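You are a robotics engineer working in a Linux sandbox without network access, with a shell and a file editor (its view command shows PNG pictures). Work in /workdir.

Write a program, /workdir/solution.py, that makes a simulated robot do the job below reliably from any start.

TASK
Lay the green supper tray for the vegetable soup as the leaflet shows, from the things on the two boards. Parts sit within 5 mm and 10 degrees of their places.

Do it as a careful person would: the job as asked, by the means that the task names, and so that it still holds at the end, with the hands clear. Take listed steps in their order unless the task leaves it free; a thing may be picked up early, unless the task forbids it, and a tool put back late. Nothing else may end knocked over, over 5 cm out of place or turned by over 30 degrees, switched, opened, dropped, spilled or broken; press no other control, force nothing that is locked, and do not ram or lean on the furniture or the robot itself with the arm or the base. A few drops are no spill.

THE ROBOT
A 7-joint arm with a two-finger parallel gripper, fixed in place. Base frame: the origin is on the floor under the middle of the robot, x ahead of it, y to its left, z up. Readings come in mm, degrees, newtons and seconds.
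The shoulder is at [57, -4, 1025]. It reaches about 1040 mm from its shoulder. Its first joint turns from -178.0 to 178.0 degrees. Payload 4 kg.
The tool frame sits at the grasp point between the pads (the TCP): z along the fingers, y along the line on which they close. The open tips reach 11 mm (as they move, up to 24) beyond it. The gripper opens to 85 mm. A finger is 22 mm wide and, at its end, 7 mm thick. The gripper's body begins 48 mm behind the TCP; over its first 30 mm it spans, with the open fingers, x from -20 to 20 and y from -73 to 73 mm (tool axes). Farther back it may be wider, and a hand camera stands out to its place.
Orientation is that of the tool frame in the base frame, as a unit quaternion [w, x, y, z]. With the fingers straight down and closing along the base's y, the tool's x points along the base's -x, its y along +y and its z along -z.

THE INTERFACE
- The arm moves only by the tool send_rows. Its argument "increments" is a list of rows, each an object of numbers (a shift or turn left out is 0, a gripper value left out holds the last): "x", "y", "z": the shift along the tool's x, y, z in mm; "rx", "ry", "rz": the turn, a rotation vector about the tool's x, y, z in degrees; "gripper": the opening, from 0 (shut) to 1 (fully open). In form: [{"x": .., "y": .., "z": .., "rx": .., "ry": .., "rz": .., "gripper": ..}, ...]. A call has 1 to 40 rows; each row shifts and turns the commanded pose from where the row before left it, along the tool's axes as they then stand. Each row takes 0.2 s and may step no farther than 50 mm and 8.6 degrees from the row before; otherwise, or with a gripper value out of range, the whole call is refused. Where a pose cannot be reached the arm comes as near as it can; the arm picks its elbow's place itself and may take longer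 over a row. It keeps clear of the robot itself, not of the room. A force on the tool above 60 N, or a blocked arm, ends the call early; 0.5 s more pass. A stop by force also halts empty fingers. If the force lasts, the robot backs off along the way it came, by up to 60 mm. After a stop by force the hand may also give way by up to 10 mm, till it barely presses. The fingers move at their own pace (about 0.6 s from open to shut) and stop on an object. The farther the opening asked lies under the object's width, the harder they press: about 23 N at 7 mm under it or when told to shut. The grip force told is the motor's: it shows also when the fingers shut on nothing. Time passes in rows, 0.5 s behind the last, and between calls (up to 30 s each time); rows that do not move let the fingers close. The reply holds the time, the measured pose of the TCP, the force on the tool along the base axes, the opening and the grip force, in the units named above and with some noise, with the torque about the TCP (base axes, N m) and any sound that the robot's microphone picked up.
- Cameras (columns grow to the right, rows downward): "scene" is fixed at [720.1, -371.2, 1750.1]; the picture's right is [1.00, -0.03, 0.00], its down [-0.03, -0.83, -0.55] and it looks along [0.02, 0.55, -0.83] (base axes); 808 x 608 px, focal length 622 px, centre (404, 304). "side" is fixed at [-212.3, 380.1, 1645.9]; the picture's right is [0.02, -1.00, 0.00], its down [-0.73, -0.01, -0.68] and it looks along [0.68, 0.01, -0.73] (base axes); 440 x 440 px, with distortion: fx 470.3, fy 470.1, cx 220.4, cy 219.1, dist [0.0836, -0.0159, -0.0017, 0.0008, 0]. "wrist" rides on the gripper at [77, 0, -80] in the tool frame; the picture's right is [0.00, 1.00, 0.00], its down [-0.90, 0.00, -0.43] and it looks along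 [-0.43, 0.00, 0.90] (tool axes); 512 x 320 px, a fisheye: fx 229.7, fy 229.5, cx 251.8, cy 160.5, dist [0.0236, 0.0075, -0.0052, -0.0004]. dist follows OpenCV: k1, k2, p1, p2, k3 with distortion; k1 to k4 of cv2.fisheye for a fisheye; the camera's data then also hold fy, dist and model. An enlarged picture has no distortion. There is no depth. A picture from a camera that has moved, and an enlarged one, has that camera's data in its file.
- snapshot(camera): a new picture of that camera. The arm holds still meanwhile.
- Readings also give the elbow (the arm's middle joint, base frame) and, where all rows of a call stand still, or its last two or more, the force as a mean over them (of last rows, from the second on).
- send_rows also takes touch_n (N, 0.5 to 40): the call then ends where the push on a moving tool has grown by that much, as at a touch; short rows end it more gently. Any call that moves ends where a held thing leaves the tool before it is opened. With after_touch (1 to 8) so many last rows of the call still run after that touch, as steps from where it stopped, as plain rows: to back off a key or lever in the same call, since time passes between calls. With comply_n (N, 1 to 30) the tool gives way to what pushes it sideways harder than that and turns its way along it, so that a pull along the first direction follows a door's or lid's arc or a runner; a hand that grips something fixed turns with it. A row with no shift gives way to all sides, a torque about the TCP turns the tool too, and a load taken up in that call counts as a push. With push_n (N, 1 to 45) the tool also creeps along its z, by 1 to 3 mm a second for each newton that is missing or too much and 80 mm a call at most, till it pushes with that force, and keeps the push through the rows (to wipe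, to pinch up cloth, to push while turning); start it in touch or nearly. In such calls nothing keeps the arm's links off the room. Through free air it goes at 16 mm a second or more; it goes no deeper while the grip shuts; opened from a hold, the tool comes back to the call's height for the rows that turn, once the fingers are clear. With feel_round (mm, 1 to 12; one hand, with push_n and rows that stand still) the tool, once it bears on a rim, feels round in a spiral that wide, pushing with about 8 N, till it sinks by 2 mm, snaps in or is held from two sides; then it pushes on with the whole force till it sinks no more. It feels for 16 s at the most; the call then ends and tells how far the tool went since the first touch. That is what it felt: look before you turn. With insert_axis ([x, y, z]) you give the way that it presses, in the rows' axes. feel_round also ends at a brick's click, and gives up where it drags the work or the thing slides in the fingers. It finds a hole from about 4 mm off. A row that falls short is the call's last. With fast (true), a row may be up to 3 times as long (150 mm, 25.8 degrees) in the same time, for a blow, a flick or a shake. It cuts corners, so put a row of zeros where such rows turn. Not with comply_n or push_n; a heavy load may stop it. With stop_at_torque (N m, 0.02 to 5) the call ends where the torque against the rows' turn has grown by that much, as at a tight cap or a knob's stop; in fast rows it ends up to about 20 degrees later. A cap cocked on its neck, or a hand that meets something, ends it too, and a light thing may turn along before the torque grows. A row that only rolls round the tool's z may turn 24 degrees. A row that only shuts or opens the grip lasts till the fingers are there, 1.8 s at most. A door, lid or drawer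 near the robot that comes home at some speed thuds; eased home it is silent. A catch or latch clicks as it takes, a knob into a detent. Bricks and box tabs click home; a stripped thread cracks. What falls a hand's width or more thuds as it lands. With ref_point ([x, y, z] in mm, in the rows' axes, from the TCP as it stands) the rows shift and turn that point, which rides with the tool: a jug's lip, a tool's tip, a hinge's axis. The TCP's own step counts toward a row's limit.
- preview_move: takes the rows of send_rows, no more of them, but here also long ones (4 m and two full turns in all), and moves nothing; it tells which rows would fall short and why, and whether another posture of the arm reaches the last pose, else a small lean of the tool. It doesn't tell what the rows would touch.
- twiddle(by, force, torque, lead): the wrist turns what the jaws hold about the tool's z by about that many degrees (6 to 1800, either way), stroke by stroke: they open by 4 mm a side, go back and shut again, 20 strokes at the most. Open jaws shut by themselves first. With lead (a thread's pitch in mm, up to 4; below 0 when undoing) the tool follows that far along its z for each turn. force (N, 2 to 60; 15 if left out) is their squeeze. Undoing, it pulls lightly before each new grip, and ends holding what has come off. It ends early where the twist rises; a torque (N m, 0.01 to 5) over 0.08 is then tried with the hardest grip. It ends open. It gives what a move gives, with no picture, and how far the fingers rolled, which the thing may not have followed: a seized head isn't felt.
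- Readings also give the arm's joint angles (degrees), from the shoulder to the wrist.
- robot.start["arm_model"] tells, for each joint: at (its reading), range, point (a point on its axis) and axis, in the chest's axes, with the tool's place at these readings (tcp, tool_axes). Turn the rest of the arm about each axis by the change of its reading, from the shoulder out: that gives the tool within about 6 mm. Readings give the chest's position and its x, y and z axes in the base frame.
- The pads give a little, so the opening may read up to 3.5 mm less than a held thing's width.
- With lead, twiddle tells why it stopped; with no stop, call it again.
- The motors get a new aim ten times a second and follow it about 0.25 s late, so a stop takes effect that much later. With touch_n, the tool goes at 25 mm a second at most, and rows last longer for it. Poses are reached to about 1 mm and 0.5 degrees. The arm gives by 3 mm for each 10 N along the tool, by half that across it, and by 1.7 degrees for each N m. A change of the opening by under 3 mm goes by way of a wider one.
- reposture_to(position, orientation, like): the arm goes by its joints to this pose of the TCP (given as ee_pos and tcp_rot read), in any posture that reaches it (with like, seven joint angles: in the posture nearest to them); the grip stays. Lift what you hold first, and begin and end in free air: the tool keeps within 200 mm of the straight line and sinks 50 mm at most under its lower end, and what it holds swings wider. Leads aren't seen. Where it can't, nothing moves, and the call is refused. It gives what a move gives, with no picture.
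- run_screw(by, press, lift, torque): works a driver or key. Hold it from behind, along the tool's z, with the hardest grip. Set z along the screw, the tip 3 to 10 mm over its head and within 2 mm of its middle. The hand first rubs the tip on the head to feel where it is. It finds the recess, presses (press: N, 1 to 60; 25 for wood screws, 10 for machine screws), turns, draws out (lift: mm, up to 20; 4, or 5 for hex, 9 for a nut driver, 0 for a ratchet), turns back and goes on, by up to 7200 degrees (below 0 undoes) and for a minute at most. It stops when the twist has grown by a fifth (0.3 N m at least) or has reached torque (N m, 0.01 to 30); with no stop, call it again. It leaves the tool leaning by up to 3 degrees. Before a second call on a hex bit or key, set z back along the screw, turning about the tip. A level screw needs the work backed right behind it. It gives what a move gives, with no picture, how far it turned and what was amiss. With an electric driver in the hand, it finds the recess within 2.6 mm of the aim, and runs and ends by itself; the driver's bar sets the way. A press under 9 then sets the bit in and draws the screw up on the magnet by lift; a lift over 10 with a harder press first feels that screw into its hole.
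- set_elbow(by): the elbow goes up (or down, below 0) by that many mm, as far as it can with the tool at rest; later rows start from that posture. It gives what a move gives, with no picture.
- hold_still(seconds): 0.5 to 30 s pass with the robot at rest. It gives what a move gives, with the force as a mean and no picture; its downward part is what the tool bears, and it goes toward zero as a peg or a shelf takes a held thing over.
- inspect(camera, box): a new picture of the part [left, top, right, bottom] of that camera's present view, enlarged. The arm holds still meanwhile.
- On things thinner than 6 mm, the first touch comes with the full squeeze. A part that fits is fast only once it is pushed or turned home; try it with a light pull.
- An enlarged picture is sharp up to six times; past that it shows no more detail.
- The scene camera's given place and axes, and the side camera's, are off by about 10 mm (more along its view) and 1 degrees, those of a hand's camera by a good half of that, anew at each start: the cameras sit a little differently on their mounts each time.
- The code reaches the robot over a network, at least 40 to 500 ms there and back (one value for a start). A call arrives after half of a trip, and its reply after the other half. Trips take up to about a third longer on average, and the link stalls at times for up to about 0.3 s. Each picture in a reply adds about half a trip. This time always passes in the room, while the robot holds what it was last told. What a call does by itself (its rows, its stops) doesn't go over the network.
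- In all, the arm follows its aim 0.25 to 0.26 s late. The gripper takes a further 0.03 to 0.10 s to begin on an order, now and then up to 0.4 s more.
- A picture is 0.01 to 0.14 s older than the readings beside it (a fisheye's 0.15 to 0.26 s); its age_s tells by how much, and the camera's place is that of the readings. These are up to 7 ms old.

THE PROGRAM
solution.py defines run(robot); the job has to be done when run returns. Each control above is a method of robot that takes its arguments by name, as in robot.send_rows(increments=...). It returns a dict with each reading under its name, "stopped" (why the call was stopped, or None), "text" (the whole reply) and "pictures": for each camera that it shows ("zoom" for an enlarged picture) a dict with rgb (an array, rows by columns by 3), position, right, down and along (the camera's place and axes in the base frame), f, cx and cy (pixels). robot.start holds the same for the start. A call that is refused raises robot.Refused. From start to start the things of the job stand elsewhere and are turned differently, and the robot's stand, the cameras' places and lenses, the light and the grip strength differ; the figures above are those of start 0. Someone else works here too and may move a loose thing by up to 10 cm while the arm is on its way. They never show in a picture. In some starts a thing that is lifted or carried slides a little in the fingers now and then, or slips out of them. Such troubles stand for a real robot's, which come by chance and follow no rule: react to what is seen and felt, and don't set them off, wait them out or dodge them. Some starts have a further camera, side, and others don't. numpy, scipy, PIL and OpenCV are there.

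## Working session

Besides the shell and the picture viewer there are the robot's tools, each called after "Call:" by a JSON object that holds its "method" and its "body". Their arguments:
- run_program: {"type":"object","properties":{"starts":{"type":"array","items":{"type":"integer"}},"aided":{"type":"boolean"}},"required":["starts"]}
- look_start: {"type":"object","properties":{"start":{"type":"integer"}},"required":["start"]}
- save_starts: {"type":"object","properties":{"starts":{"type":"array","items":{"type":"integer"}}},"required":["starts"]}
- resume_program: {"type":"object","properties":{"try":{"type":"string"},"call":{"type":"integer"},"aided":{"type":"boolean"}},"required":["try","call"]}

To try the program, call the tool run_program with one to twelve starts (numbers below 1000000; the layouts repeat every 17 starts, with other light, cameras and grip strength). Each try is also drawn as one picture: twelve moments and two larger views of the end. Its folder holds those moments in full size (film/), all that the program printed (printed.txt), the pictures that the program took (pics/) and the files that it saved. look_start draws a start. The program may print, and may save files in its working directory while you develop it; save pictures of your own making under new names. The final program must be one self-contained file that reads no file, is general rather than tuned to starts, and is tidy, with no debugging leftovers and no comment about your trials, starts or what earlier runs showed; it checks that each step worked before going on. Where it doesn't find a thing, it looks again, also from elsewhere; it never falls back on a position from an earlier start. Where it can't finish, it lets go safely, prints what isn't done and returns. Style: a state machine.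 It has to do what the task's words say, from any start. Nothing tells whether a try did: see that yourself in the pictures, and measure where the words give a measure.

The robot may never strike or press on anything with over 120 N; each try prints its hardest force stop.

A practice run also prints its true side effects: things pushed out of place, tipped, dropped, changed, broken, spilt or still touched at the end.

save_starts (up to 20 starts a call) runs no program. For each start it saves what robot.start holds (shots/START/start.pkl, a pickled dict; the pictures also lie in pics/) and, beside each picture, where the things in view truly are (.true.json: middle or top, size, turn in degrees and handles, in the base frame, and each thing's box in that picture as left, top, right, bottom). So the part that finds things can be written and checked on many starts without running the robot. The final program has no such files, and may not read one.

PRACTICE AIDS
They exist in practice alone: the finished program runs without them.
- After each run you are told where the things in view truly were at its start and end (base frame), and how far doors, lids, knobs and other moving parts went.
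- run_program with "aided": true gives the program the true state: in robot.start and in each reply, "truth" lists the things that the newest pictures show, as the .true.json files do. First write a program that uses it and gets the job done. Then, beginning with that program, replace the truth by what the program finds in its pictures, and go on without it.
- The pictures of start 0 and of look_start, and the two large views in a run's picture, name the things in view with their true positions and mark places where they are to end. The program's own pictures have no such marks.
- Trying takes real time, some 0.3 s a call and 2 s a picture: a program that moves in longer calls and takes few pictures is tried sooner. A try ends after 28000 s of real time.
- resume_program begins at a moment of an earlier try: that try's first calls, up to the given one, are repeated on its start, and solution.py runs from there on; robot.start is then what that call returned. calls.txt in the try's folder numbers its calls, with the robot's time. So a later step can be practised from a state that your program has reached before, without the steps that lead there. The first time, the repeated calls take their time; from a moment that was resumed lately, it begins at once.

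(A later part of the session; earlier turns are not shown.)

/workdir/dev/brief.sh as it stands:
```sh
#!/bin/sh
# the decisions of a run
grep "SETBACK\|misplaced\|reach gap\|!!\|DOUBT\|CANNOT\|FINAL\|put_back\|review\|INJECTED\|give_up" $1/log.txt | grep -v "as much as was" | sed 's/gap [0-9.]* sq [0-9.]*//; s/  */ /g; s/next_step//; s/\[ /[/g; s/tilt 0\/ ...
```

```bash
cd /workdir; sh dev/brief.sh runs/025_start130 150 | grep -v DOUBT | tail -22 | head -14; echo; sh dev/brief.sh runs/025_start131 150 | grep  "SETB\|!!"; grep -A70 "bowl reach.*ASIDE" runs/025_start132/log.txt | grep -v "DOUBT\|route" | cut -c1-150 | sed 's/tilt 0\/0//' | tail -52
```

```text
 569.0 salt pot  misplaced [1.2 0. ] out/side 0.7 -0.9 ERR [0.5 -0.6 -0.5] TRAY ERR [0.5 -0.8 0.3] yaw -0.4
 569.0 SETBACK the hand cannot get at it
 573.2 salt pot  misplaced [1.2 0. ] out/side 0.7 -0.9 ERR [0.4 -0.6 -0.5] TRAY ERR [0.5 -0.8 0.3] yaw -0.4
 573.2 SETBACK the hand cannot get at it
 576.9 salt pot  misplaced [1.2 0. ] out/side 0.7 -0.9 ERR [0.4 -0.6 -0.5] TRAY ERR [0.5 -0.8 0.3] yaw -0.4
 576.9 SETBACK the hand cannot get at it
 580.6 salt pot  misplaced [1.2 0. ] out/side 0.7 -0.9 ERR [0.4 -0.6 -0.5] TRAY ERR [0.5 -0.8 0.3] yaw -0.4
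 580.6 SETBACK the hand cannot get at it
 584.4 salt pot  misplaced [1.2 0. ] out/side 0.7 -0.9 ERR [0.4 -0.6 -0.5] TRAY ERR [0.5 -0.8 0.3] yaw -0.4
 584.4 SETBACK the hand cannot get at it
 588.9 salt pot  misplaced [1.2 0. ] out/side 0.7 -0.9 ERR [0.5 -0.6 -0.5] TRAY ERR [0.5 -0.8 0.3] yaw -0.4
 588.9 SETBACK the hand cannot get at it
 593.1 salt pot  misplaced [1.2 0. ] out/side 0.7 -0.9 ERR [0.5 -0.6 -0.5] TRAY ERR [0.5 -0.8 0.3] yaw -0.4
 593.1 SETBACK the hand cannot get at it

 172.8 SETBACK the fingers met something beside it
 407.7 SETBACK it stops short of its place
 732.2    pic 76
 732.2    track saucer n1 0.95/0.55/1.0  at [467.4 326.4 741.8] lean 0 moved 0.4 ERR [ 0.4 -0.6 -1. ]  0.4s
 732.2 saucer next_step gap 85.3 sq 0.1 misplaced [31.  0.] out/side 28.9 -11.2 ERR [ 0.4 -0.6 -1. ]  TRAY ERR [ 0.6 -0.6 -0.2] tilt 0/0 yaw -
 732.2 saucer choose_grasp gap 85.3 sq 0.1 
 732.2 saucer reach gap 85.3 sq 0.1 score 31.9 w4 pick 4 [50.  3.  0.] place 4
 741.2    pic 77
 741.2    track saucer n1 0.71/0.07/0.8 NOTGOOD at [467.3 327.  741.8] lean 0 moved 0.6 ERR [ 0.3  0.  -1. ]  0.4s
 741.2    search saucer n1 0.71/0.07/0.8 NOTGOOD at [467.3 327.1 741.8] lean 0 ERR [ 0.3  0.1 -1. ]  0.6s
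 741.2 SETBACK it is no longer where it was
 741.2 saucer recover gap 16.5 sq 0.1 
 741.2 saucer look gap 16.5 sq 0.1 
 749.5    reposture [ 32.  16. -10.  98.   4.  55.  -8.]
 754.4    pic 78
 754.4    track saucer n1 0.94/0.51/1.0  at [467.4 326.4 741.8] lean 0 moved 0.1 ERR [ 0.4 -0.6 -1. ]  0.4s
 754.4 saucer next_step gap 85.0 sq 0.1 misplaced [31.  0.] out/side 29.0 -11.2 ERR [ 0.4 -0.6 -1. ]  TRAY ERR [ 0.6 -0.6 -0.2] tilt 0/0 yaw -
 754.4 saucer choose_grasp gap 85.0 sq 0.1 
 754.4 saucer reach gap 85.0 sq 0.1 score 31.8 w4 pick 79 [-10. -49.   0.] place 79
 763.1    pic 79
 763.1    track saucer n1 0.87/0.27/0.8  at [469.6 325.5 741.8] lean 0 moved 2.4 ERR [ 2.6 -1.5 -1. ]  0.4s
 773.0 saucer grip gap 17.0 sq 0.0 
 773.0    pic 80
 773.0    track saucer n1 0.76/0.05/0.9 NOTGOOD at [470.9 325.8 741.8] lean 0 moved 3.3 ERR [ 3.9 -1.2 -1. ]  0.4s
 773.0    search saucer n1 0.76/0.05/0.9 NOTGOOD at [471.  325.9 741.8] lean 0 ERR [ 4.  -1.1 -1. ]  0.6s
 773.0 SETBACK it is no longer where it was
 773.0 saucer recover gap 17.0 sq 0.0 
 777.4 saucer look gap 17.0 sq 0.1 
 784.6    pic 81
 784.6    track saucer n1 0.95/0.63/1.0  at [467.7 326.2 741.8] lean 0 moved 0.2 ERR [ 0.7 -0.8 -1. ]  0.4s
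 784.6 saucer next_step gap 84.7 sq 0.1 misplaced [31.4  0. ] out/side 29.3 -11.2 ERR [ 0.7 -0.8 -1. ]  TRAY ERR [ 0.6 -0.6 -0.2] tilt 0/0 yaw
 784.6 saucer choose_grasp gap 84.7 sq 0.1 
 784.6 saucer reach gap 84.7 sq 0.1 score 31.5 w4 pick 19 [47. 16.  0.] place 19
 792.5    pic 82
 792.5    track saucer n1 0.61/0.13/0.8 NOTGOOD at [466.7 328.  741.8] lean 0 moved 2.0 ERR [-0.3  1.  -1. ]  0.5s
 792.5    search saucer n1 0.61/0.13/0.8 NOTGOOD at [466.8 328.  741.8] lean 0 ERR [-0.2  1.  -1. ]  0.7s
 792.5 SETBACK it is no longer where it was
 792.5 saucer recover gap 17.2 sq 0.0 
 792.5 saucer look gap 17.2 sq 0.0 
 800.3    pic 83
 800.3    track saucer n1 0.96/0.57/1.0  at [467.5 326.2 741.8] lean 0 moved 0.3 ERR [ 0.5 -0.8 -1. ]  0.4s
 800.3 saucer next_step gap 85.4 sq 0.0 misplaced [31.2  0. ] out/side 29.1 -11.3 ERR [ 0.5 -0.8 -1. ]  TRAY ERR [ 0.6 -0.6 -0.2] tilt 0/0 yaw
 800.3 saucer choose_grasp gap 85.4 sq 0.0 
 800.3 saucer reach gap 85.4 sq 0.0 score 31.2 w4 pick 94 [  3. -50.   0.] place 94
 809.7    pic 84
 809.7    track saucer n1 0.81/0.25/0.8  at [469.2 326.4 741.8] lean 0 moved 1.8 ERR [ 2.2 -0.6 -1. ]  0.5s
 821.2 saucer grip gap 17.1 sq 0.0 
 821.2    pic 85
 821.2    track saucer n1 0.61/0.15/0.9 NOTGOOD at [470.8 326.1 741.8] lean 0 moved 3.1 ERR [ 3.8 -0.9 -1. ]  0.5s
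 821.2    search saucer n1 0.59/0.15/0.9 NOTGOOD at [470.7 324.9 741.8] lean 0 ERR [ 3.7 -2.1 -1. ]  0.7s
 821.2 SETBACK it is no longer where it was
 821.2 saucer recover gap 17.1 sq 0.0 
 826.0 saucer look gap 17.1 sq 0.0 
 838.5    reposture [33. 16. -9. 98.  4. 55. -8.]
```

```bash
cd /workdir; ls; wc -l src/*.py; cat dev/build.sh; ls runs | tail -8
```

```text
dev
pics
runs
shots
solution.py
src
start0
   86 src/a_head.py
  213 src/b_shapes.py
  145 src/c_arm.py
  433 src/d_plan.py
  191 src/e_picture.py
  274 src/f_fit.py
  242 src/g_watch.py
  355 src/h_job.py
 1939 total
#!/bin/sh
cd /workdir; cat src/[a-z]_*.py > solution.py; [ "$1" = dev ] && sed "s/%DROPS%/dict($2)/" dev/hooks.py >> solution.py; python -c "import solution"
020_start124
021_start124
022_start124
023_start124
024_start124
025_start130
025_start131
025_start132
```

```bash
cd /workdir; cat src/h_job.py
```

```text
# ---------------------------------------------------------------- the job

MAX_SETBACKS, MAX_PICKS = 10, 14   # for each part
MAX_REVIEWS = 4
AIM, TOLERANCE = 2.8, 4.4          # how well a part is to be laid; how far off it may stay at last
AIM_ANGLE, TOLERANCE_ANGLE = 5, 8.5
BASE_SHARE = 0.78                  # of both, for a part that others stand on


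class Job:
    """The state machine: each state is a method that returns the next one."""

    def __init__(self, robot):
        self.robot, self.arm, self.world = robot, Arm(robot), World(TABLE_HEIGHT)
        self.watcher = Watcher(robot, self.arm, self.world)
        self.laid = set()
        self.setbacks, self.picks, self.layings, self.stagings, self.misses = (Counter() for _ in range(5))
        self.reviews = 0
        self.part = self.plan = None
        self.pictures = []       # of the part as it stands
        self.source = None       # the tool's pose when it took the part
        self.held = None         # the part's pose in the tool's frame, while it is in the hand
        self.way_out = []        # poses that take the fingers clear of the part
        self.trail = []          # spots where a dropped part may lie

    def run(self):
        state = self.survey
        while state:
            try:
                state = state()
            except (Setback, self.robot.Refused) as trouble:
                name = self.part.name if self.part else 'survey'
                print(f'{name}: {trouble}')
                self.setbacks[name] += 1
                if state in (self.give_up, self.withdraw):
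                    state = self.withdraw if state == self.give_up else self.report
                else:
                    state = self.recover if self.setbacks[name] < MAX_SETBACKS else self.give_up

    # ------------------------------------------------------------ states

    def survey(self):
        self.watcher.survey(stagger=(0, 60, -60)[self.setbacks['survey'] % 3])
        return self.next_step

    def next_step(self):
        """Goes on with the first step of the leaflet that is not done, or is no longer."""
        seen, parts = self.part, self.world.parts
        self.laid = {name for name in self.laid if self.is_laid(parts[name], patience=1)}
        if not self.todo:
            return self.withdraw if seen is self.world.tray or self.reviews >= MAX_REVIEWS else self.review
        self.part = self.world.first_to_move(*map(parts.get, self.todo))
        return self.choose_grasp if self.part is seen else self.look

    def look(self):
        self.watcher.get_ready(self.part.middle)
        self.pictures = self.watcher.views(self.part.middle, 240)
        return self.locate

    def locate(self):
        """Takes the part's pose from the newest pictures, or searches for it, and notes whether it is laid."""
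        part, watcher = self.part, self.watcher
        if self.trail or not watcher.confirm(part, self.pictures):
            near = [part.middle + offset for offset in circle(180, 0, count=4)]
            if not watcher.find(part, self.trail + [part.middle] + near):
                raise Setback('it is not to be seen')
            self.trail, self.pictures = [], []
        else:
            watcher.refresh(self.pictures, but=part)
        # The more often a part has been laid, the less closely it has to lie.
        if self.is_laid(part, patience=1 if self.world.load_of(part) else (self.layings[part.name] - 1) / 2):
            self.laid.add(part.name)
        return self.next_step

    def choose_grasp(self):
        """Plans the part's way to its place; to a free spot if it is in the way, or cannot be taken there at once."""
        world, part = self.world, self.part
        if self.picks[part.name] >= MAX_PICKS:
            return self.give_up
        plans = plans_for(world, part) if part.name == self.todo[0] else []
        if not plans or plans[0].score < 5 and self.stagings[part.name] < (4 if part.lean > 20 else 1):
            plans = ranked(plans + stagings_for(world, part))
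        for plan in sorted(plans, key=lambda plan: 3 * self.misses[part.name, plan.grasp] - plan.score)[:24]:
            pick, place = part.pose @ plan.grasp.tool, plan.goal @ plan.twist @ plan.grasp.tool
            if plan.score > -15 and self.arm.can_follow([shift(z=70) @ pick, pick, shift(z=70) @ pick,
                                                         shift(z=70) @ place, place]):
                self.plan = plan
                return self.reach
        raise Setback('the hand cannot get at it')

    def reach(self):
        """Over the part, a second look, and down round it."""
        arm, part, grasp = self.arm, self.part, self.plan.grasp
        arm.open_to(grasp.opening)
        self.watcher.go(self.way_from(part.pose @ grasp.tool)[-1])
        seen, picture = self.watch_spot()
        part.pose = refine(seen, self.pictures + [picture], self.world.others(part), part.sliding).pose
        pick = part.pose @ grasp.tool
        backed, hover = self.way_from(pick)
        arm.settle(hover)
        self.way_out = [hover]
        if not arm.feel(backed, 5, 4):
            raise Setback('the fingers met something on the way down')
        self.way_out = [backed, hover]
        arm.settle(backed)
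        if not arm.feel(pick, 3, 4) and distance(arm.tool, pick) > 2.5:
            raise Setback('the fingers met something beside it')
        return self.grip

    def grip(self):
        arm, part, grasp = self.arm, self.part, self.plan.grasp
        self.watch_spot()
        self.source = arm.tool.copy()
        self.picks[part.name] += 1
        arm.open_to(grasp.width - 4.5 if part.shape is TOAST else 0)
        if not self.holds() or arm.gap > grasp.width + 5:
            raise Setback(f'the fingers closed to {arm.gap:.0f} mm, not {grasp.width:.0f}')
        x, _, z = (inverse(arm.tool) @ part.pose @ grasp.tool)[:3, 3]
        self.held = shift(x, 0, z) @ inverse(grasp.tool) @ grasp.tilt
        self.trail = [part.middle]
        self.way_out = [shift(z=28) @ arm.aim]
        arm.move(*self.way_out, speed=80)
        self.watch_hand()
        return self.carry

    def carry(self):
        """To above the goal, where it looks at the part in the hand and at what it is to stand on."""
        arm = self.arm
        self.way_out = []
        for _ in range(3):
            over = self.over(self.seat())
            self.carry_to(over)
            picture = self.watch_hand()
            if not self.plan.aside and not self.watcher.still_there(self.world.base_of(self.part), picture):
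                return self.put_back
            if distance(self.over(self.seat()), over) < 12:
                return self.set_down
        raise Setback('it keeps shifting')

    def set_down(self):
        arm, part = self.arm, self.part
        # After a setback it tries a little to one side, a new one each time.
        misses = self.misses[part.name, 'place']
        seat = shift(*apply(turn(z=137 * misses), (1.3 * (misses > 1), 0, 0))) @ self.seat()
        self.way_out = [self.over(seat)]
        for halt in (shift(z=-11) @ self.over(seat), shift(z=4) @ seat):
            if arm.feel(halt, 3, 3):
                arm.settle(halt)
        for _ in range(3):    # a touch high up may be no more than rubbing on a socket's wall
            before = arm.tool[2, 3]
            untouched = arm.feel(shift(z=-8) @ seat, 1, 2.5)
            self.check_hold()
            if untouched or arm.tool[2, 3] < seat[2, 3] + 4 or arm.tool[2, 3] > before - 1:
                break
        height = arm.tool[2, 3] - seat[2, 3]
        if height > 13:    # less than that is a slide in the fingers
            self.watch_hand()
            height = 3 + arm.tool[2, 3] - self.seat()[2, 3]
        if untouched or height > 13 or height < -3.5 - 2 * misses and not self.plan.aside:
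            self.misses[part.name, 'place'] += 1
            raise Setback('it stops short of its place' if height > 0 else 'nothing bears it at its place')
        return self.release

    def release(self):
        self.let_go(self.goal @ self.plan.twist)
        self.part.pose = self.goal
        if self.plan.aside:
            self.stagings[self.part.name] += 1
            return self.look
        self.layings[self.part.name] += 1
        return self.check

    def check(self):
        """Looks from three sides at the part just laid and at what it stands on."""
        self.watcher.get_ready(self.part.middle)
        self.pictures = self.watcher.all_round(self.part.middle, 260)
        self.watcher.confirm(self.world.base_of(self.part), self.pictures)
        return self.locate

    def review(self):
        """A last look at the whole tray; what is no longer in its place is laid again."""
        world, watcher = self.world, self.watcher
        self.part, self.reviews = world.tray, self.reviews + 1
        pictures = watcher.all_round(world.tray.middle, 300)
        watcher.confirm(world.tray, pictures)
        self.laid = {name for name in LEAFLET
                     if watcher.confirm(world.parts[name], pictures) or watcher.settle(world.parts[name])}
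        return self.next_step

    def recover(self):
        """Back to free air, and on from where things now stand."""
        arm = self.arm
        if self.part is None:
            return self.survey
        if self.part is self.world.tray:
            return self.review
        if self.held is not None and self.holds():
            arm.move(*self.way_out or [shift(z=20) @ arm.aim], speed=80)
            return self.put_back if self.setbacks[self.part.name] % 3 == 0 else self.carry
        if self.held is not None:
            self.trail = list(np.linspace(apply(arm.tool @ self.held, self.part.shape.middle), self.trail[0], 3))
            self.held, self.way_out = None, [shift(z=40) @ arm.aim]
        elif self.way_out:
            self.misses[self.part.name, self.plan.grasp] += 1
            arm.open_to(self.plan.grasp.opening)
        self.leave()
        return self.look

    def put_back(self):
        """Returns the part to where it was taken from, to start afresh."""
        arm, grasp = self.arm, self.plan.grasp
        self.carry_to(shift(z=35) @ self.source)
        self.way_out = [arm.aim]
        arm.feel(shift(z=-3) @ self.source, 1.5, 2.5)
        self.check_hold()
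        self.let_go(self.source @ inverse(grasp.tool))
        return self.look_at_base

    def look_at_base(self):
        watcher, base = self.watcher, self.world.base_of(self.part)
        watcher.get_ready(base.middle)
        if not watcher.confirm(base, watcher.all_round(base.middle, 300)) and base is not self.world.tray:
            watcher.find(base, [base.middle])
        return self.look

    def give_up(self):
        if self.held is not None and self.holds():
            self.arm.move(shift(z=20) @ self.arm.aim, speed=80)
            self.put_back()
        return self.withdraw

    def withdraw(self):
        """Takes the hand clear of everything."""
        arm = self.arm
        if self.held is not None and self.holds():
            arm.feel(shift(z=self.world.table - arm.aim[2, 3]) @ arm.aim, 2, 2.5)
        if self.held is not None or self.way_out:
            arm.open_to(self.plan.grasp.opening)
        self.leave()
        arm.move(shift(z=max(0, self.world.table + 230 - arm.aim[2, 3])) @ arm.aim)
        return self.report

    def report(self):
        print('Not done: ' + ', '.join(self.todo) + '.' if self.todo else 'The tray is laid.')

    # ------------------------------------------------------------ what the states share

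    @property
    def todo(self):
        return [name for name in LEAFLET if name not in self.laid]

    @property
    def goal(self):
        return self.plan.goal if self.plan.aside else self.world.place_of(self.part)

    def is_laid(self, part, patience):
        """Whether a part is in its place: as closely as is aimed at with no patience, within tolerance with all."""
        off, turned = self.world.misplacement(part)
        if any(base == part.name for base, _ in LEAFLET.values()):
            off /= BASE_SHARE
        return (off <= np.interp(patience, (0, 1), (AIM, TOLERANCE))
                and turned <= np.interp(patience, (0, 1), (AIM_ANGLE, TOLERANCE_ANGLE)))

    def way_from(self, tool):
        """Out of a grasp along the pads, then up till the hand is above the part."""
        backed = backed_off(tool)
        lowest = apply(backed, hand_shape(round(self.arm.gap)).corners)[:, 2].min()
        top = apply(self.part.pose, self.part.shape.corners)[:, 2].max()
        return [backed, shift(z=max(8, top + 14 - lowest)) @ backed]

    def leave(self):
        way, self.way_out = self.way_out, []
        if way and not self.arm.move(*way, speed=70):
            raise Setback('the hand cannot back off')

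    def holds(self):
        return self.arm.squeeze > 2.5 and self.arm.gap > max(1.5, self.plan.grasp.width - 7)

    def check_hold(self):
        if not self.holds():
            raise Setback('it slipped out of the fingers')

    def carry_to(self, goal):
        arm = self.arm
        legs = Relief(self.world, without=self.part).carrying_route(
            arm.aim, goal, hand_shape(round(arm.gap)).points, apply(self.held, self.part.shape.points))
        try:
            arm.travel(legs, speed=120)
        finally:
            self.check_hold()

    def watch_spot(self):
        """Makes sure, from where the hand is, that the part has kept its spot. Gives the fit and the picture."""
        part = self.part
        picture = self.watcher.picture(part.middle, part.shape.radius + 45)
        match = self.watcher.refit(part, [picture])
        if not match.good or match.thing.has_left(part.pose):
            self.misses[part.name, self.plan.grasp] += 0.5
            raise Setback('it is no longer where it was')
        return match.thing, picture

    def watch_hand(self):
        """Measures how the part now lies between the pads."""
        arm, part = self.arm, self.part
        self.check_hold()
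        part.pose = arm.tool @ self.held
        picture = self.watcher.picture(part.middle, part.shape.radius + 25)
        pads = arm.tool @ shift(z=fingertip(arm.gap) - 8)
        pads = pads @ turn(y=np.degrees(np.arctan2(-pads[2, 0], -pads[2, 2])))
        width = self.plan.grasp.width
        spread = np.array([1, 0.4, 7, 1.5, 4, 1.5] if width < 5 else [1, 0.4, 7, 0.5, 1.5 if width < 12 else 4, 0.7])
        for widening in (1, (5, 2, 2, 3, 5, 3)):
            match = track(part, [picture], self.world.others(part), spread * widening, pads)
            if match.good and match.edges > 0.5:
                part.pose = match.thing.pose
                self.held = inverse(arm.tool) @ part.pose
                return picture
        raise Setback('it is not to be seen in the hand')

    def drop(self, goal):
        """How far the hand has to follow a part that it holds tilted, as that settles about its lowest point."""
        corners, tilt = self.part.shape.corners, self.plan.grasp.tilt
        lowest = corners[apply(tilt, corners)[:, 2].argmin()]
        return goal[:3, :3] @ (apply(tilt, lowest) - lowest)

    def seat(self):
        """The tool's pose at which the held part touches down, with its middle over that of its goal."""
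        goal, tilt, middle = self.goal @ self.plan.twist, self.plan.grasp.tilt, self.part.shape.middle
        x, y, _ = apply(goal, middle) - apply(goal @ tilt, middle)
        return shift(x, y, -self.drop(goal)[2]) @ goal @ tilt @ inverse(self.held)

    def over(self, seat):
        if self.plan.aside:
            return shift(z=22) @ seat
        base = self.world.base_of(self.part)
        return shift(z=base.shape.height + 16 - LEAFLET[self.part.name][1][2, 3]) @ seat

    def let_go(self, goal):
        arm, opening, drop = self.arm, release_opening(self.plan.grasp), self.drop(goal)
        self.held, self.trail = None, []
        if np.linalg.norm(drop) > 1:
            arm.open_to(opening - 5)
            arm.send([shift(*drop * share) @ arm.aim for share in np.arange(1, 9) / 8],
                     np.linspace(opening - 5, opening + 3, 8))
        else:
            arm.open_to(opening)
        self.part.pose = goal
        self.way_out = self.way_from(arm.aim)
        self.leave()


def run(robot):
    Job(robot).run()
```

```bash
cd /workdir; cat src/d_plan.py
```

```text
# ---------------------------------------------------------------- the room

@dataclass(eq=False)
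class Thing:
    name: str
    shape: Shape
    pose: np.ndarray

    @property
    def middle(self):
        return apply(self.pose, self.shape.middle)

    @property
    def bottom(self):
        return apply(self.pose, self.shape.corners)[:, 2].min()

    @property
    def lean(self):
        return angle_between(self.pose[:3, 2], UP)

    @property
    def period(self):
        """The turn about the upright that leaves it looking the same."""
        return self.shape.symmetry if self.lean < 45 else 360

    @property
    def turns(self):
        return self.period > 0

    @property
    def sliding(self):
        """The spread of a fit in which it stays flat on its support."""
        return 5, 5, 0, 0, 0, 5 * self.turns

    def along(self, direction):
        """The same thing, turned end for end if that leaves it alike and points its x towards a direction."""
        return replace(self, pose=self.pose @ turn(z=180 * (self.period == 180 and self.pose[:3, 0] @ direction < 0)))

    def has_left(self, pose):
        """Whether it is farther from a pose than fitting it or setting it down accounts for."""
        turned = abs(wrap(yaw(self.pose) - yaw(pose))) * self.turns
        return np.linalg.norm(self.middle - apply(pose, self.shape.middle)) > 5 or turned > 5


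def outside_rounded(points, length, width, radius):
    """How far points lie outside a rectangle with round corners."""
    q = np.abs(points[..., :2]) - [length / 2 - radius, width / 2 - radius]
    return np.linalg.norm(np.maximum(q, 0), axis=-1) + np.minimum(q.max(-1), 0) - radius


def vacant(spots, things, room):
    """Which spots have that much room beside the things."""
    free = np.ones(len(spots), bool)
    for thing in things:
        entry, leaving = thing.shape.hull.span(apply(inverse(thing.pose), spots), thing.pose[2, :3], room)
        free &= entry > leaving
    return free


class World:
    """What is known of the table: its height, the tray, the boards and the parts."""

    def __init__(self, table):
        self.table = table
        self.tray = None
        self.boards = []
        self.ribs = []
        self.parts = {}

    @property
    def supports(self):
        return self.boards + [self.tray] * bool(self.tray)

    def others(self, thing):
        return [part for part in self.parts.values() if part is not thing]

    def floor(self, points):
        """The height of the table, board or tray under each point."""
        points = np.asarray(points, float)
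        height = np.zeros(points.shape[:-1])
        for board in self.boards:
            height[outside_rounded(apply(inverse(board.pose), points), 280, 215, 12) < 0] = BOARD_TOP
        if self.tray:
            rim = outside_rounded(apply(inverse(self.tray.pose), points), 320, 215, 25)
            height = np.maximum(height, np.interp(rim, *TRAY_WALL))
        return self.table + height

    @property
    def outline(self):
        """The sides of the area that the tray and the boards take up: outward normals and offsets."""
        return ConvexHull(np.vstack([apply(thing.pose, thing.shape.corners)[:, :2] for thing in self.supports])).equations

    def on_table(self, spots):
        """Which spots lie behind the table's edge, which runs close in front of the tray and the boards."""
        front = np.array([side for side in self.outline if side[:2] @ self.tray.pose[:2, 1] < -0.9])
        return (spots[:, :2] @ front[:, :2].T + front[:, 2]).max(1) < 55

    def base_of(self, part):
        base = LEAFLET[part.name][0]
        return self.tray if base == 'tray' else self.parts[base]

    def place_of(self, part):
        """Where the leaflet wants a part, given where its base now stands."""
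        base, on_base = self.base_of(part), LEAFLET[part.name][1]
        if base is self.tray:
            return base.pose @ on_base
        wanted = self.place_of(base)
        place = base.along(wanted[:3, 0]).pose @ on_base
        # A part with play on its base makes up for half of what that is off.
        off = np.clip((inverse(place) @ wanted @ on_base)[:2, 3], -4, 4)
        return place @ shift(*off * {'bowl': (0.5, 0.5), 'toast': (0.5, 0)}.get(part.shape.kind, 0))

    def load_of(self, thing):
        """The parts that rest on or in a thing, in the leaflet's order."""
        return [part for part in map(self.parts.get, LEAFLET)
                if part and 2 < part.bottom - thing.bottom < thing.shape.height + 3
                and not vacant(part.middle[None], [thing], 0)[0]]

    def first_to_move(self, part, *strays):
        """What has to be moved first for laying a part: what lies on it or at its place, or else itself."""
        there = replace(part, pose=self.place_of(part))
        part = next((stray for stray in strays if not vacant(apply(stray.pose, stray.shape.points), [there], 2).all()),
                    part)
        while self.load_of(part):
            part = self.load_of(part)[-1]
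        return part

    def put(self, thing, pose):
        """Takes a new pose for a thing; if it has really moved, its load has gone with it."""
        if distance(pose, thing.pose) > 4:
            for part in self.load_of(thing):
                part.pose = pose @ inverse(thing.pose) @ part.pose
        thing.pose = pose

    def misplacement(self, part):
        """How far a part, or any place on it, is from where it should be, and by what angle."""
        error = inverse(self.place_of(part)) @ part.pose
        if part.turns:
            error = error @ turn(z=wrap(yaw(error), part.period) - yaw(error))
        spots = np.array([part.shape.middle] + [pose[:3, 3] for base, pose in LEAFLET.values() if base == part.name])
        if not part.shape.symmetry:
            spots = spots * UP
        angle = np.linalg.norm(rotation_vector(error)) if part.shape.symmetry else angle_between(error[:3, 2], UP)
        return float(np.linalg.norm(apply(error, spots) - spots, axis=1).max()), float(angle)


class Relief:
    """A height map of the parts, grown by several margins, for keeping the hand clear of them."""
    CELL, STRIDE, MARGINS = 2.0, 10.0, (0, 2, 4, 8, 14)
    WORK_MARGIN, CLUTTER_HEIGHT = 45.0, 110.0

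    def __init__(self, world, without=None):
        self.world = world
        work = np.vstack([SHOULDER + circle(300, 0), *(part.middle + circle(60, 0) for part in world.parts.values()),
                          *(apply(thing.pose, thing.shape.corners) for thing in world.supports)])
        self.origin = work[:, :2].min(0) - 100
        heights = np.zeros(self.cells(work.max(0) + 100), np.float32)
        for thing in world.others(without) + world.ribs:
            for solid in thing.shape.solids:
                self.draw(heights, thing.pose, solid)
        # Other tableware may stand anywhere but between the robot and the tray, the boards and the parts.
        free = np.zeros(heights.shape, np.uint8)
        cv2.fillConvexPoly(free, cv2.convexHull(self.cells(work)[:, ::-1].astype(np.int32)), 1)
        heights[cv2.dilate(free, self.disc(self.WORK_MARGIN)) == 0] = world.table + self.CLUTTER_HEIGHT
        self.maps = [cv2.dilate(heights, self.disc(margin)) + margin for margin in self.MARGINS]
        floor = world.floor(self.spots(0, heights.shape)).astype(np.float32)
        self.roof = np.maximum(self.maps[-1], cv2.dilate(floor, self.disc(self.MARGINS[-1])) + self.MARGINS[-1])

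    def disc(self, radius):
        return cv2.getStructuringElement(cv2.MORPH_ELLIPSE, (2 * int(radius / self.CELL) + 1,) * 2)

    def cells(self, points):
        return np.round((points[..., :2] - self.origin) / self.CELL).astype(int)

    def spots(self, first, last):
        """The middles of a block of cells."""
        cells = np.stack(np.indices(np.subtract(last, first)), -1) + first
        return np.pad(cells * self.CELL + self.origin, ((0, 0), (0, 0), (0, 1)))

    def draw(self, heights, pose, solid):
        corners = self.cells(apply(pose, solid.corners))
        first, last = corners.min(0), corners.max(0) + 1
        low, high = solid.span(apply(inverse(pose), self.spots(first, last)), pose[2, :3])
        block = heights[first[0]:last[0], first[1]:last[1]]
        np.maximum(block, np.where(low < high, high, 0), out=block)

    def above(self, points, heights):
        """How high each point is above one of the maps."""
        cells = np.clip(self.cells(points), 0, np.array(heights.shape) - 1)
        return points[..., 2] - heights[cells[..., 0], cells[..., 1]]

    def clearance(self, points):
        """The widest margin that the points keep, or how deep they lie in something as a negative."""
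        points = points[points[:, 2] < self.world.table + 140]
        if not len(points):
            return self.MARGINS[-1]
        depth = min(self.above(points, self.maps[0]).min(), (points[:, 2] - self.world.floor(points)).min())
        if depth < 0:
            return depth
        return max(margin for margin, heights in zip(self.MARGINS, self.maps) if self.above(points, heights).min() >= 0)

    def raised(self, poses, points, steepness):
        """The poses, each as low as the points that ride on the tool allow, with no sudden climb."""
        riding = points @ poses[:, :3, :3].transpose(0, 2, 1) + poses[:, None, :3, 3]
        least = poses[:, 2, 3] + 6 - self.above(riding, self.roof).min(1)
        least[[0, -1]] = np.maximum(least[[0, -1]], poses[[0, -1], 2, 3])
        apart = np.abs(np.arange(len(poses))[:, None] - np.arange(len(poses)))
        poses = poses.copy()
        poses[:, 2, 3] = (least - steepness * self.STRIDE * np.maximum(apart - 1, 0)).max(1)
        return poses

    def strides(self, start, goal):
        count = max(distance(start, goal) / self.STRIDE, abs(hand_angles(start)[0] - hand_angles(goal)[0]) / 6, 8)
        shares = np.linspace(0, 1, int(count) + 1)
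        return shares, np.array(between(start, goal, shares))

    def route(self, start, goal, hand):
        """The legs of a way for the empty hand: up, across over everything, and down."""
        poses = self.strides(start, goal)[1]
        poses[:, 2, 3] = np.maximum(poses[:, 2, 3], self.raised(poses, hand, 0.5)[:, 2, 3])
        return [[start, poses[0]], list(poses), [poses[-1], goal]]

    def carrying_route(self, start, goal, hand, load):
        """The same with a load: low, and as little as may be over other things or near the table's edge."""
        shares, straight = self.strides(start, goal)
        middle = load.mean(0)
        line = apply(start, middle) + np.outer(shares, apply(goal, middle) - apply(start, middle))
        side = unit(np.cross(UP, line[-1] - line[0]))
        outline, ways = self.world.outline, []
        for bow, skew in [(0, 1), *product((-150, -100, -60, -30, 30, 60, 100, 150), (0.6, 1, 1.7))]:
            path = line + np.outer(bow * np.sin(np.pi * shares ** skew), side)
            poses = straight.copy()
            poses[:, :3, 3] = path - poses[:, :3, :3] @ middle
            poses = self.raised(poses, np.vstack([hand, load]), 1.5)
            riding = load @ poses[:, :3, :3].transpose(0, 2, 1) + poses[:, None, :3, 3]
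            fall = riding[..., 2].min(1) - self.world.floor(path)
            over_things = (self.above(riding, self.maps[2]) < riding[..., 2] - self.world.table).mean(1)
            outward = (path[:, :2] @ outline[:, :2].T + outline[:, 2]).max(1)
            risk = 25 + fall + 150 * np.sqrt(over_things) + np.maximum(outward + 70, 0) ** 2 / 40
            ways.append((risk[1:] @ (np.linalg.norm(np.diff(path, axis=0), axis=1) + 1), poses))
        ways = [poses for _, poses in sorted(ways, key=lambda way: way[0])]
        poses = next((way for way in ways if min(map(reach_margin, way[::2])) > -3), ways[0])
        return [[start, poses[0]], list(poses), [poses[-1], goal]]


# ---------------------------------------------------------------- grasps

@dataclass(eq=False)
class Grasp:
    tool: np.ndarray       # the tool's pose in the thing's frame
    width: float           # of the thing between the pads
    opening: float         # before gripping
    merit: float = 0.0
    tilt: np.ndarray = field(default_factory=shift)    # how the closing pads move the thing, in its own frame


def side_grasp(contact, heading, pitch, lowest, width, opening, merit):
    """Upright pads about a contact point, with the lowest corner of the tips at a given height."""
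    tool = shift(*contact) @ downward(heading, pitch)
    tip_height = lowest + PAD_HALF_WIDTH * abs(np.sin(np.radians(pitch)))
    beyond = (contact[2] - tip_height) / np.cos(np.radians(pitch))
    return Grasp(tool @ shift(z=beyond - fingertip(width)), width, opening, merit)


def rim_grasps(rim, depth, wall, hand, opening):
    """Pinches all round a rim (radius, height).

    wall and hand each give a lean outwards and how far inside the rim the pads' middle passes:
    wall for pads that lie flat on the wall, hand for the open fingers as they come.
    """
    def pinch(around, flip, lean, inside):
        return (turn(z=around) @ shift(rim[0], 0, rim[1]) @ turn(y=lean) @ shift(x=-inside)
                @ downward(90 + flip) @ shift(z=depth - fingertip(4)))

    return [Grasp(pinch(*way, *hand), 4, opening, (hand[0] - wall[0]) / 2,
                  pinch(*way, *hand) @ inverse(pinch(*way, *wall))) for way in product(range(0, 360, 15), (0, 180))]


def upright_grasps(shape):
    pitches, both, around, steep = range(-30, 31, 5), (0, 180), range(0, 360, 15), (-10, 0, 10, 20, 35)
    if shape.kind == 'block':
        return [side_grasp((x, 0, 19), h, p, 10.5, 54, 54 + room, loss - abs(p - 10) / 10 - abs(x) / 12)
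                for x in range(-36, 37, 12) for h in both for p in pitches for room, loss in ((12, 0), (7, -5))]
    if shape.kind == 'rack':
        return [side_grasp((x, 0, 17), h, p, 6, 53, 53 + room, loss - abs(p - 5) / 5 - x ** 2 / 120)
                for x in (0, -25.5, 25.5, -40, 40) for h in both for p in range(-50, 51, 5)
                for room, loss in ((15, 0), (7, -5))]
    if shape.kind == 'toast':
        return ([side_grasp((0, 0, 44), h, p, 32, 11, 21, -abs(p - 10) / 10) for h in both for p in pitches]
                + [side_grasp((0, 0, 54), h, 0, 51.7, 11, 16, -14) for h in both]
                + [side_grasp((-25 * np.sign(p) * np.cos(np.radians(h)), 0, 44), h, p, 29, 11, 21, -6)
                   for h in both for p in (-55, -45, 45, 55)])
    if shape.kind == 'pot':
        return [side_grasp((0, 0, 40), h, p, 27, 31, 45, -abs(p) / 5) for h in around for p in steep]
    if shape.kind == 'cruet':
        return [side_grasp((0, 0, 60), h, p, 48, 36, 50, -abs(p) / 5) for h in around for p in steep]
    if shape.kind == 'spoon':
        return [side_grasp((x, 0, 4), h, p, 0.8, width, width + 11, -abs(p) / 15 - abs(x - 18) / 5)
                for x, width in ((10, 18), (18, 14.5), (26, 13), (34, 13)) for h in both for p in range(-40, 41, 10)]
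    if shape.kind == 'bowl':
        return rim_grasps((50.7, 54), 18, (8.7, 1), (8.7, 1), 18)
    return [grasp for lean in (50, 45, 40, 35) for grasp in rim_grasps((60.9, 17.6), 12, (58, 2.1), (lean, 5.5), 17)]


# Grasps on fallen things: the kind's rest, the contact in that rest, the width there, and the tips' heights.
FALLEN_GRASPS = {'pot': [(1, (9, 0, 15.5), 31, (4, 9))], 'cruet': [(1, (2, 0, 18), 36, (6, 12))],
                 'toast': [(1, (5, 0, 70), 11, (55,)), (2, (0, 0, 5.4), 58, (0.9, 3))],
                 'rack': [(1, (0, 0, 48), 53, (38,)), (2, (12.7, 0, 36), 31, (22,)), (3, (0, 0, 16), 53, (6,))]}


@lru_cache(maxsize=None)
def grasps_of(shape):
    """The ways to hold a kind of thing, however it rests."""
    grasps = upright_grasps(shape)
    for rest, contact, width, heights in FALLEN_GRASPS.get(shape.kind, []):
        for twist, heading, pitch, height in product(shape.twists, (0, 180), (-50, -40, -20, 0, 20, 40, 50), heights):
            grasp = side_grasp(contact, heading, pitch, height, width, width + 11, -9 - (height - heights[0]) / 2)
            grasps.append(replace(grasp, tool=twist @ inverse(shape.rests[rest]) @ grasp.tool))
    return grasps


def backed_off(tool):
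    """The pose from which the open pads slide down, in their own plane, to a grasp."""
    return shift(*22 * unit(UP - tool[:3, 1] * tool[2, 1])) @ tool


def release_opening(grasp):
    return grasp.opening if grasp.width < 5 else grasp.width + (7 if 12 <= grasp.width < 54 else 4)


def workable(pose, grasps):
    """For each grasp, whether the hand would come from above, with pads that close about level or on a rim."""
    _, closing, pointing = (pose[2, :3] @ np.array([grasp.tool[:3, :3] for grasp in grasps])).T
    return (pointing < -0.55) & ((np.abs(closing) < 0.6) | (grasps[0].width < 5))


BEST_RATE = 18.0


def rate_pose(relief, pose, grasp, opening):
    """How good it is to come to and leave a grasp on a thing with that pose; -inf if it is out of reach."""
    if not workable(pose, [grasp])[0]:
        return -np.inf
    tool = pose @ grasp.tool
    backed = backed_off(tool)
    margin = min(reach_margin(tool), reach_margin(shift(z=70) @ backed))
    if margin < 0:
        return -np.inf
    points = np.vstack([hand_shape(round(size)).points for size in (opening, grasp.width)])
    clear = min(relief.clearance(apply(there, points)) for there in (tool, backed))
    heading, _, arm = hand_angles(tool)
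    return (4 * np.sqrt(clear) if clear >= 0 else 4 * clear - 10) + min(margin, 30) / 10 - abs(heading - arm) / 60


@dataclass(eq=False)
class Plan:
    grasp: Grasp
    goal: np.ndarray
    twist: np.ndarray      # how the part is set down, in the frame of its goal
    aside: bool            # whether the goal is a free spot, not the part's place
    score: float


@lru_cache(maxsize=None)
def grasps_into(shape, ranks):
    """The grasps with which a thing can be set down in one of these of its rests."""
    grasps = grasps_of(shape)
    fit = np.any([workable(shape.rests[rank] @ twist, grasps) for rank in ranks for twist in shape.twists], axis=0)
    return list(compress(grasps, fit))


def best_picks(relief, pose, grasps, count):
    """The best of the grasps on a thing with that pose, each with its score."""
    picks = []
    for grasp in sorted(compress(grasps, workable(pose, grasps)), key=lambda grasp: -grasp.merit):
        if len(picks) < count or picks[-1][1] < grasp.merit + BEST_RATE:
            picks.append((grasp, rate_pose(relief, pose, grasp, grasp.opening) + grasp.merit))
            picks = sorted(picks, key=lambda pick: -pick[1])[:count]
    return [pick for pick in picks if pick[1] > -np.inf]


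def plans_to(relief, part, picks, goal, twists, bonus=None):
    """Plans that join each pick to each twist at a goal; a free spot comes with a bonus."""
    for (grasp, score), twist in product(picks, twists):
        score += rate_pose(relief, goal @ twist, grasp, release_opening(grasp)) + (bonus or 0)
        if score > -np.inf:
            swung = abs(hand_angles(goal @ twist @ grasp.tool)[0] - hand_angles(part.pose @ grasp.tool)[0])
            faces_away = not part.turns and abs(yaw(twist)) > 1    # a round part had best keep its front to the diner
            score -= swung / 40 + angle_between(twist[:3, 2], UP) / 5 + 2 * faces_away
            yield Plan(grasp, goal, twist, bonus is not None, score)


def ranked(plans):
    return sorted(plans, key=lambda plan: -plan.score)


def plans_for(world, part):
    """Ways to take a part straight to its place, the best first."""
    relief, shape = Relief(world, without=part), part.shape
    twists = [twist @ shift(z=0.1 * abs(tilt)) @ turn(x=tilt) for twist in shape.twists
              for tilt in ((0, -4, 4) if shape is TOAST else (0,))]
    picks = best_picks(relief, part.pose, grasps_into(shape, range(1)), 60 if shape.symmetry else 14)
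    return ranked(plans_to(relief, part, picks, world.place_of(part), twists))


def free_spots(world, part):
    """On each board, a roomy spot that is near the part and well within reach, with a score for it."""
    size = max(np.abs(apply(rest, part.shape.corners)[:, :2]).max() for rest in part.shape.rests[:1 + (part.lean > 30)])
    for board in world.boards:
        spots = apply(board.pose, grid(np.linspace(-1, 1, 15) * (130 - size), np.linspace(-1, 1, 11) * (95 - size),
                                       [BOARD_TOP]))
        room = sum(vacant(spots, world.others(part) + world.ribs, size + extra) * 1.0 for extra in (15, 30, 45, 60, 75))
        effort = np.linalg.norm(spots - part.middle, axis=1) + 2 * np.abs(np.linalg.norm(spots[:, :2], axis=1) - 680)
        scores = np.where(room > 0, 2 * room - effort / 50, -np.inf)
        if scores.max() > -np.inf:
            yield spots[scores.argmax()], scores.max()


def stagings_for(world, part):
    """Ways to set a part aside on a board, upright or so that the next grasp brings it nearer to that."""
    relief, shape, plans = Relief(world, without=part), part.shape, []
    now = np.argmax([max((rest @ twist)[2, :3] @ part.pose[2, :3] for twist in shape.twists) for rest in shape.rests])
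    spots = list(free_spots(world, part))
    for rank, rest in enumerate(shape.rests[:now + 1]):
        picks = best_picks(relief, part.pose, grasps_into(shape, (rank,)), 10)
        for (spot, bonus), spin in product(spots, range(0, 360, 30) if rank or shape.symmetry else [0]):
            stage = shift(*spot) @ turn(z=spin) @ rest
            if picks and relief.clearance(apply(shift(z=1) @ stage, shape.points)) >= 8:
                onward = best_picks(relief, stage, grasps_into(shape, range(rank)), 1) if rank else [(None, 10)]
                for _, ease in onward:
                    plans += plans_to(relief, part, picks, stage, shape.twists, bonus + ease - 10 - 12 * rank)
    return ranked(plans)
```

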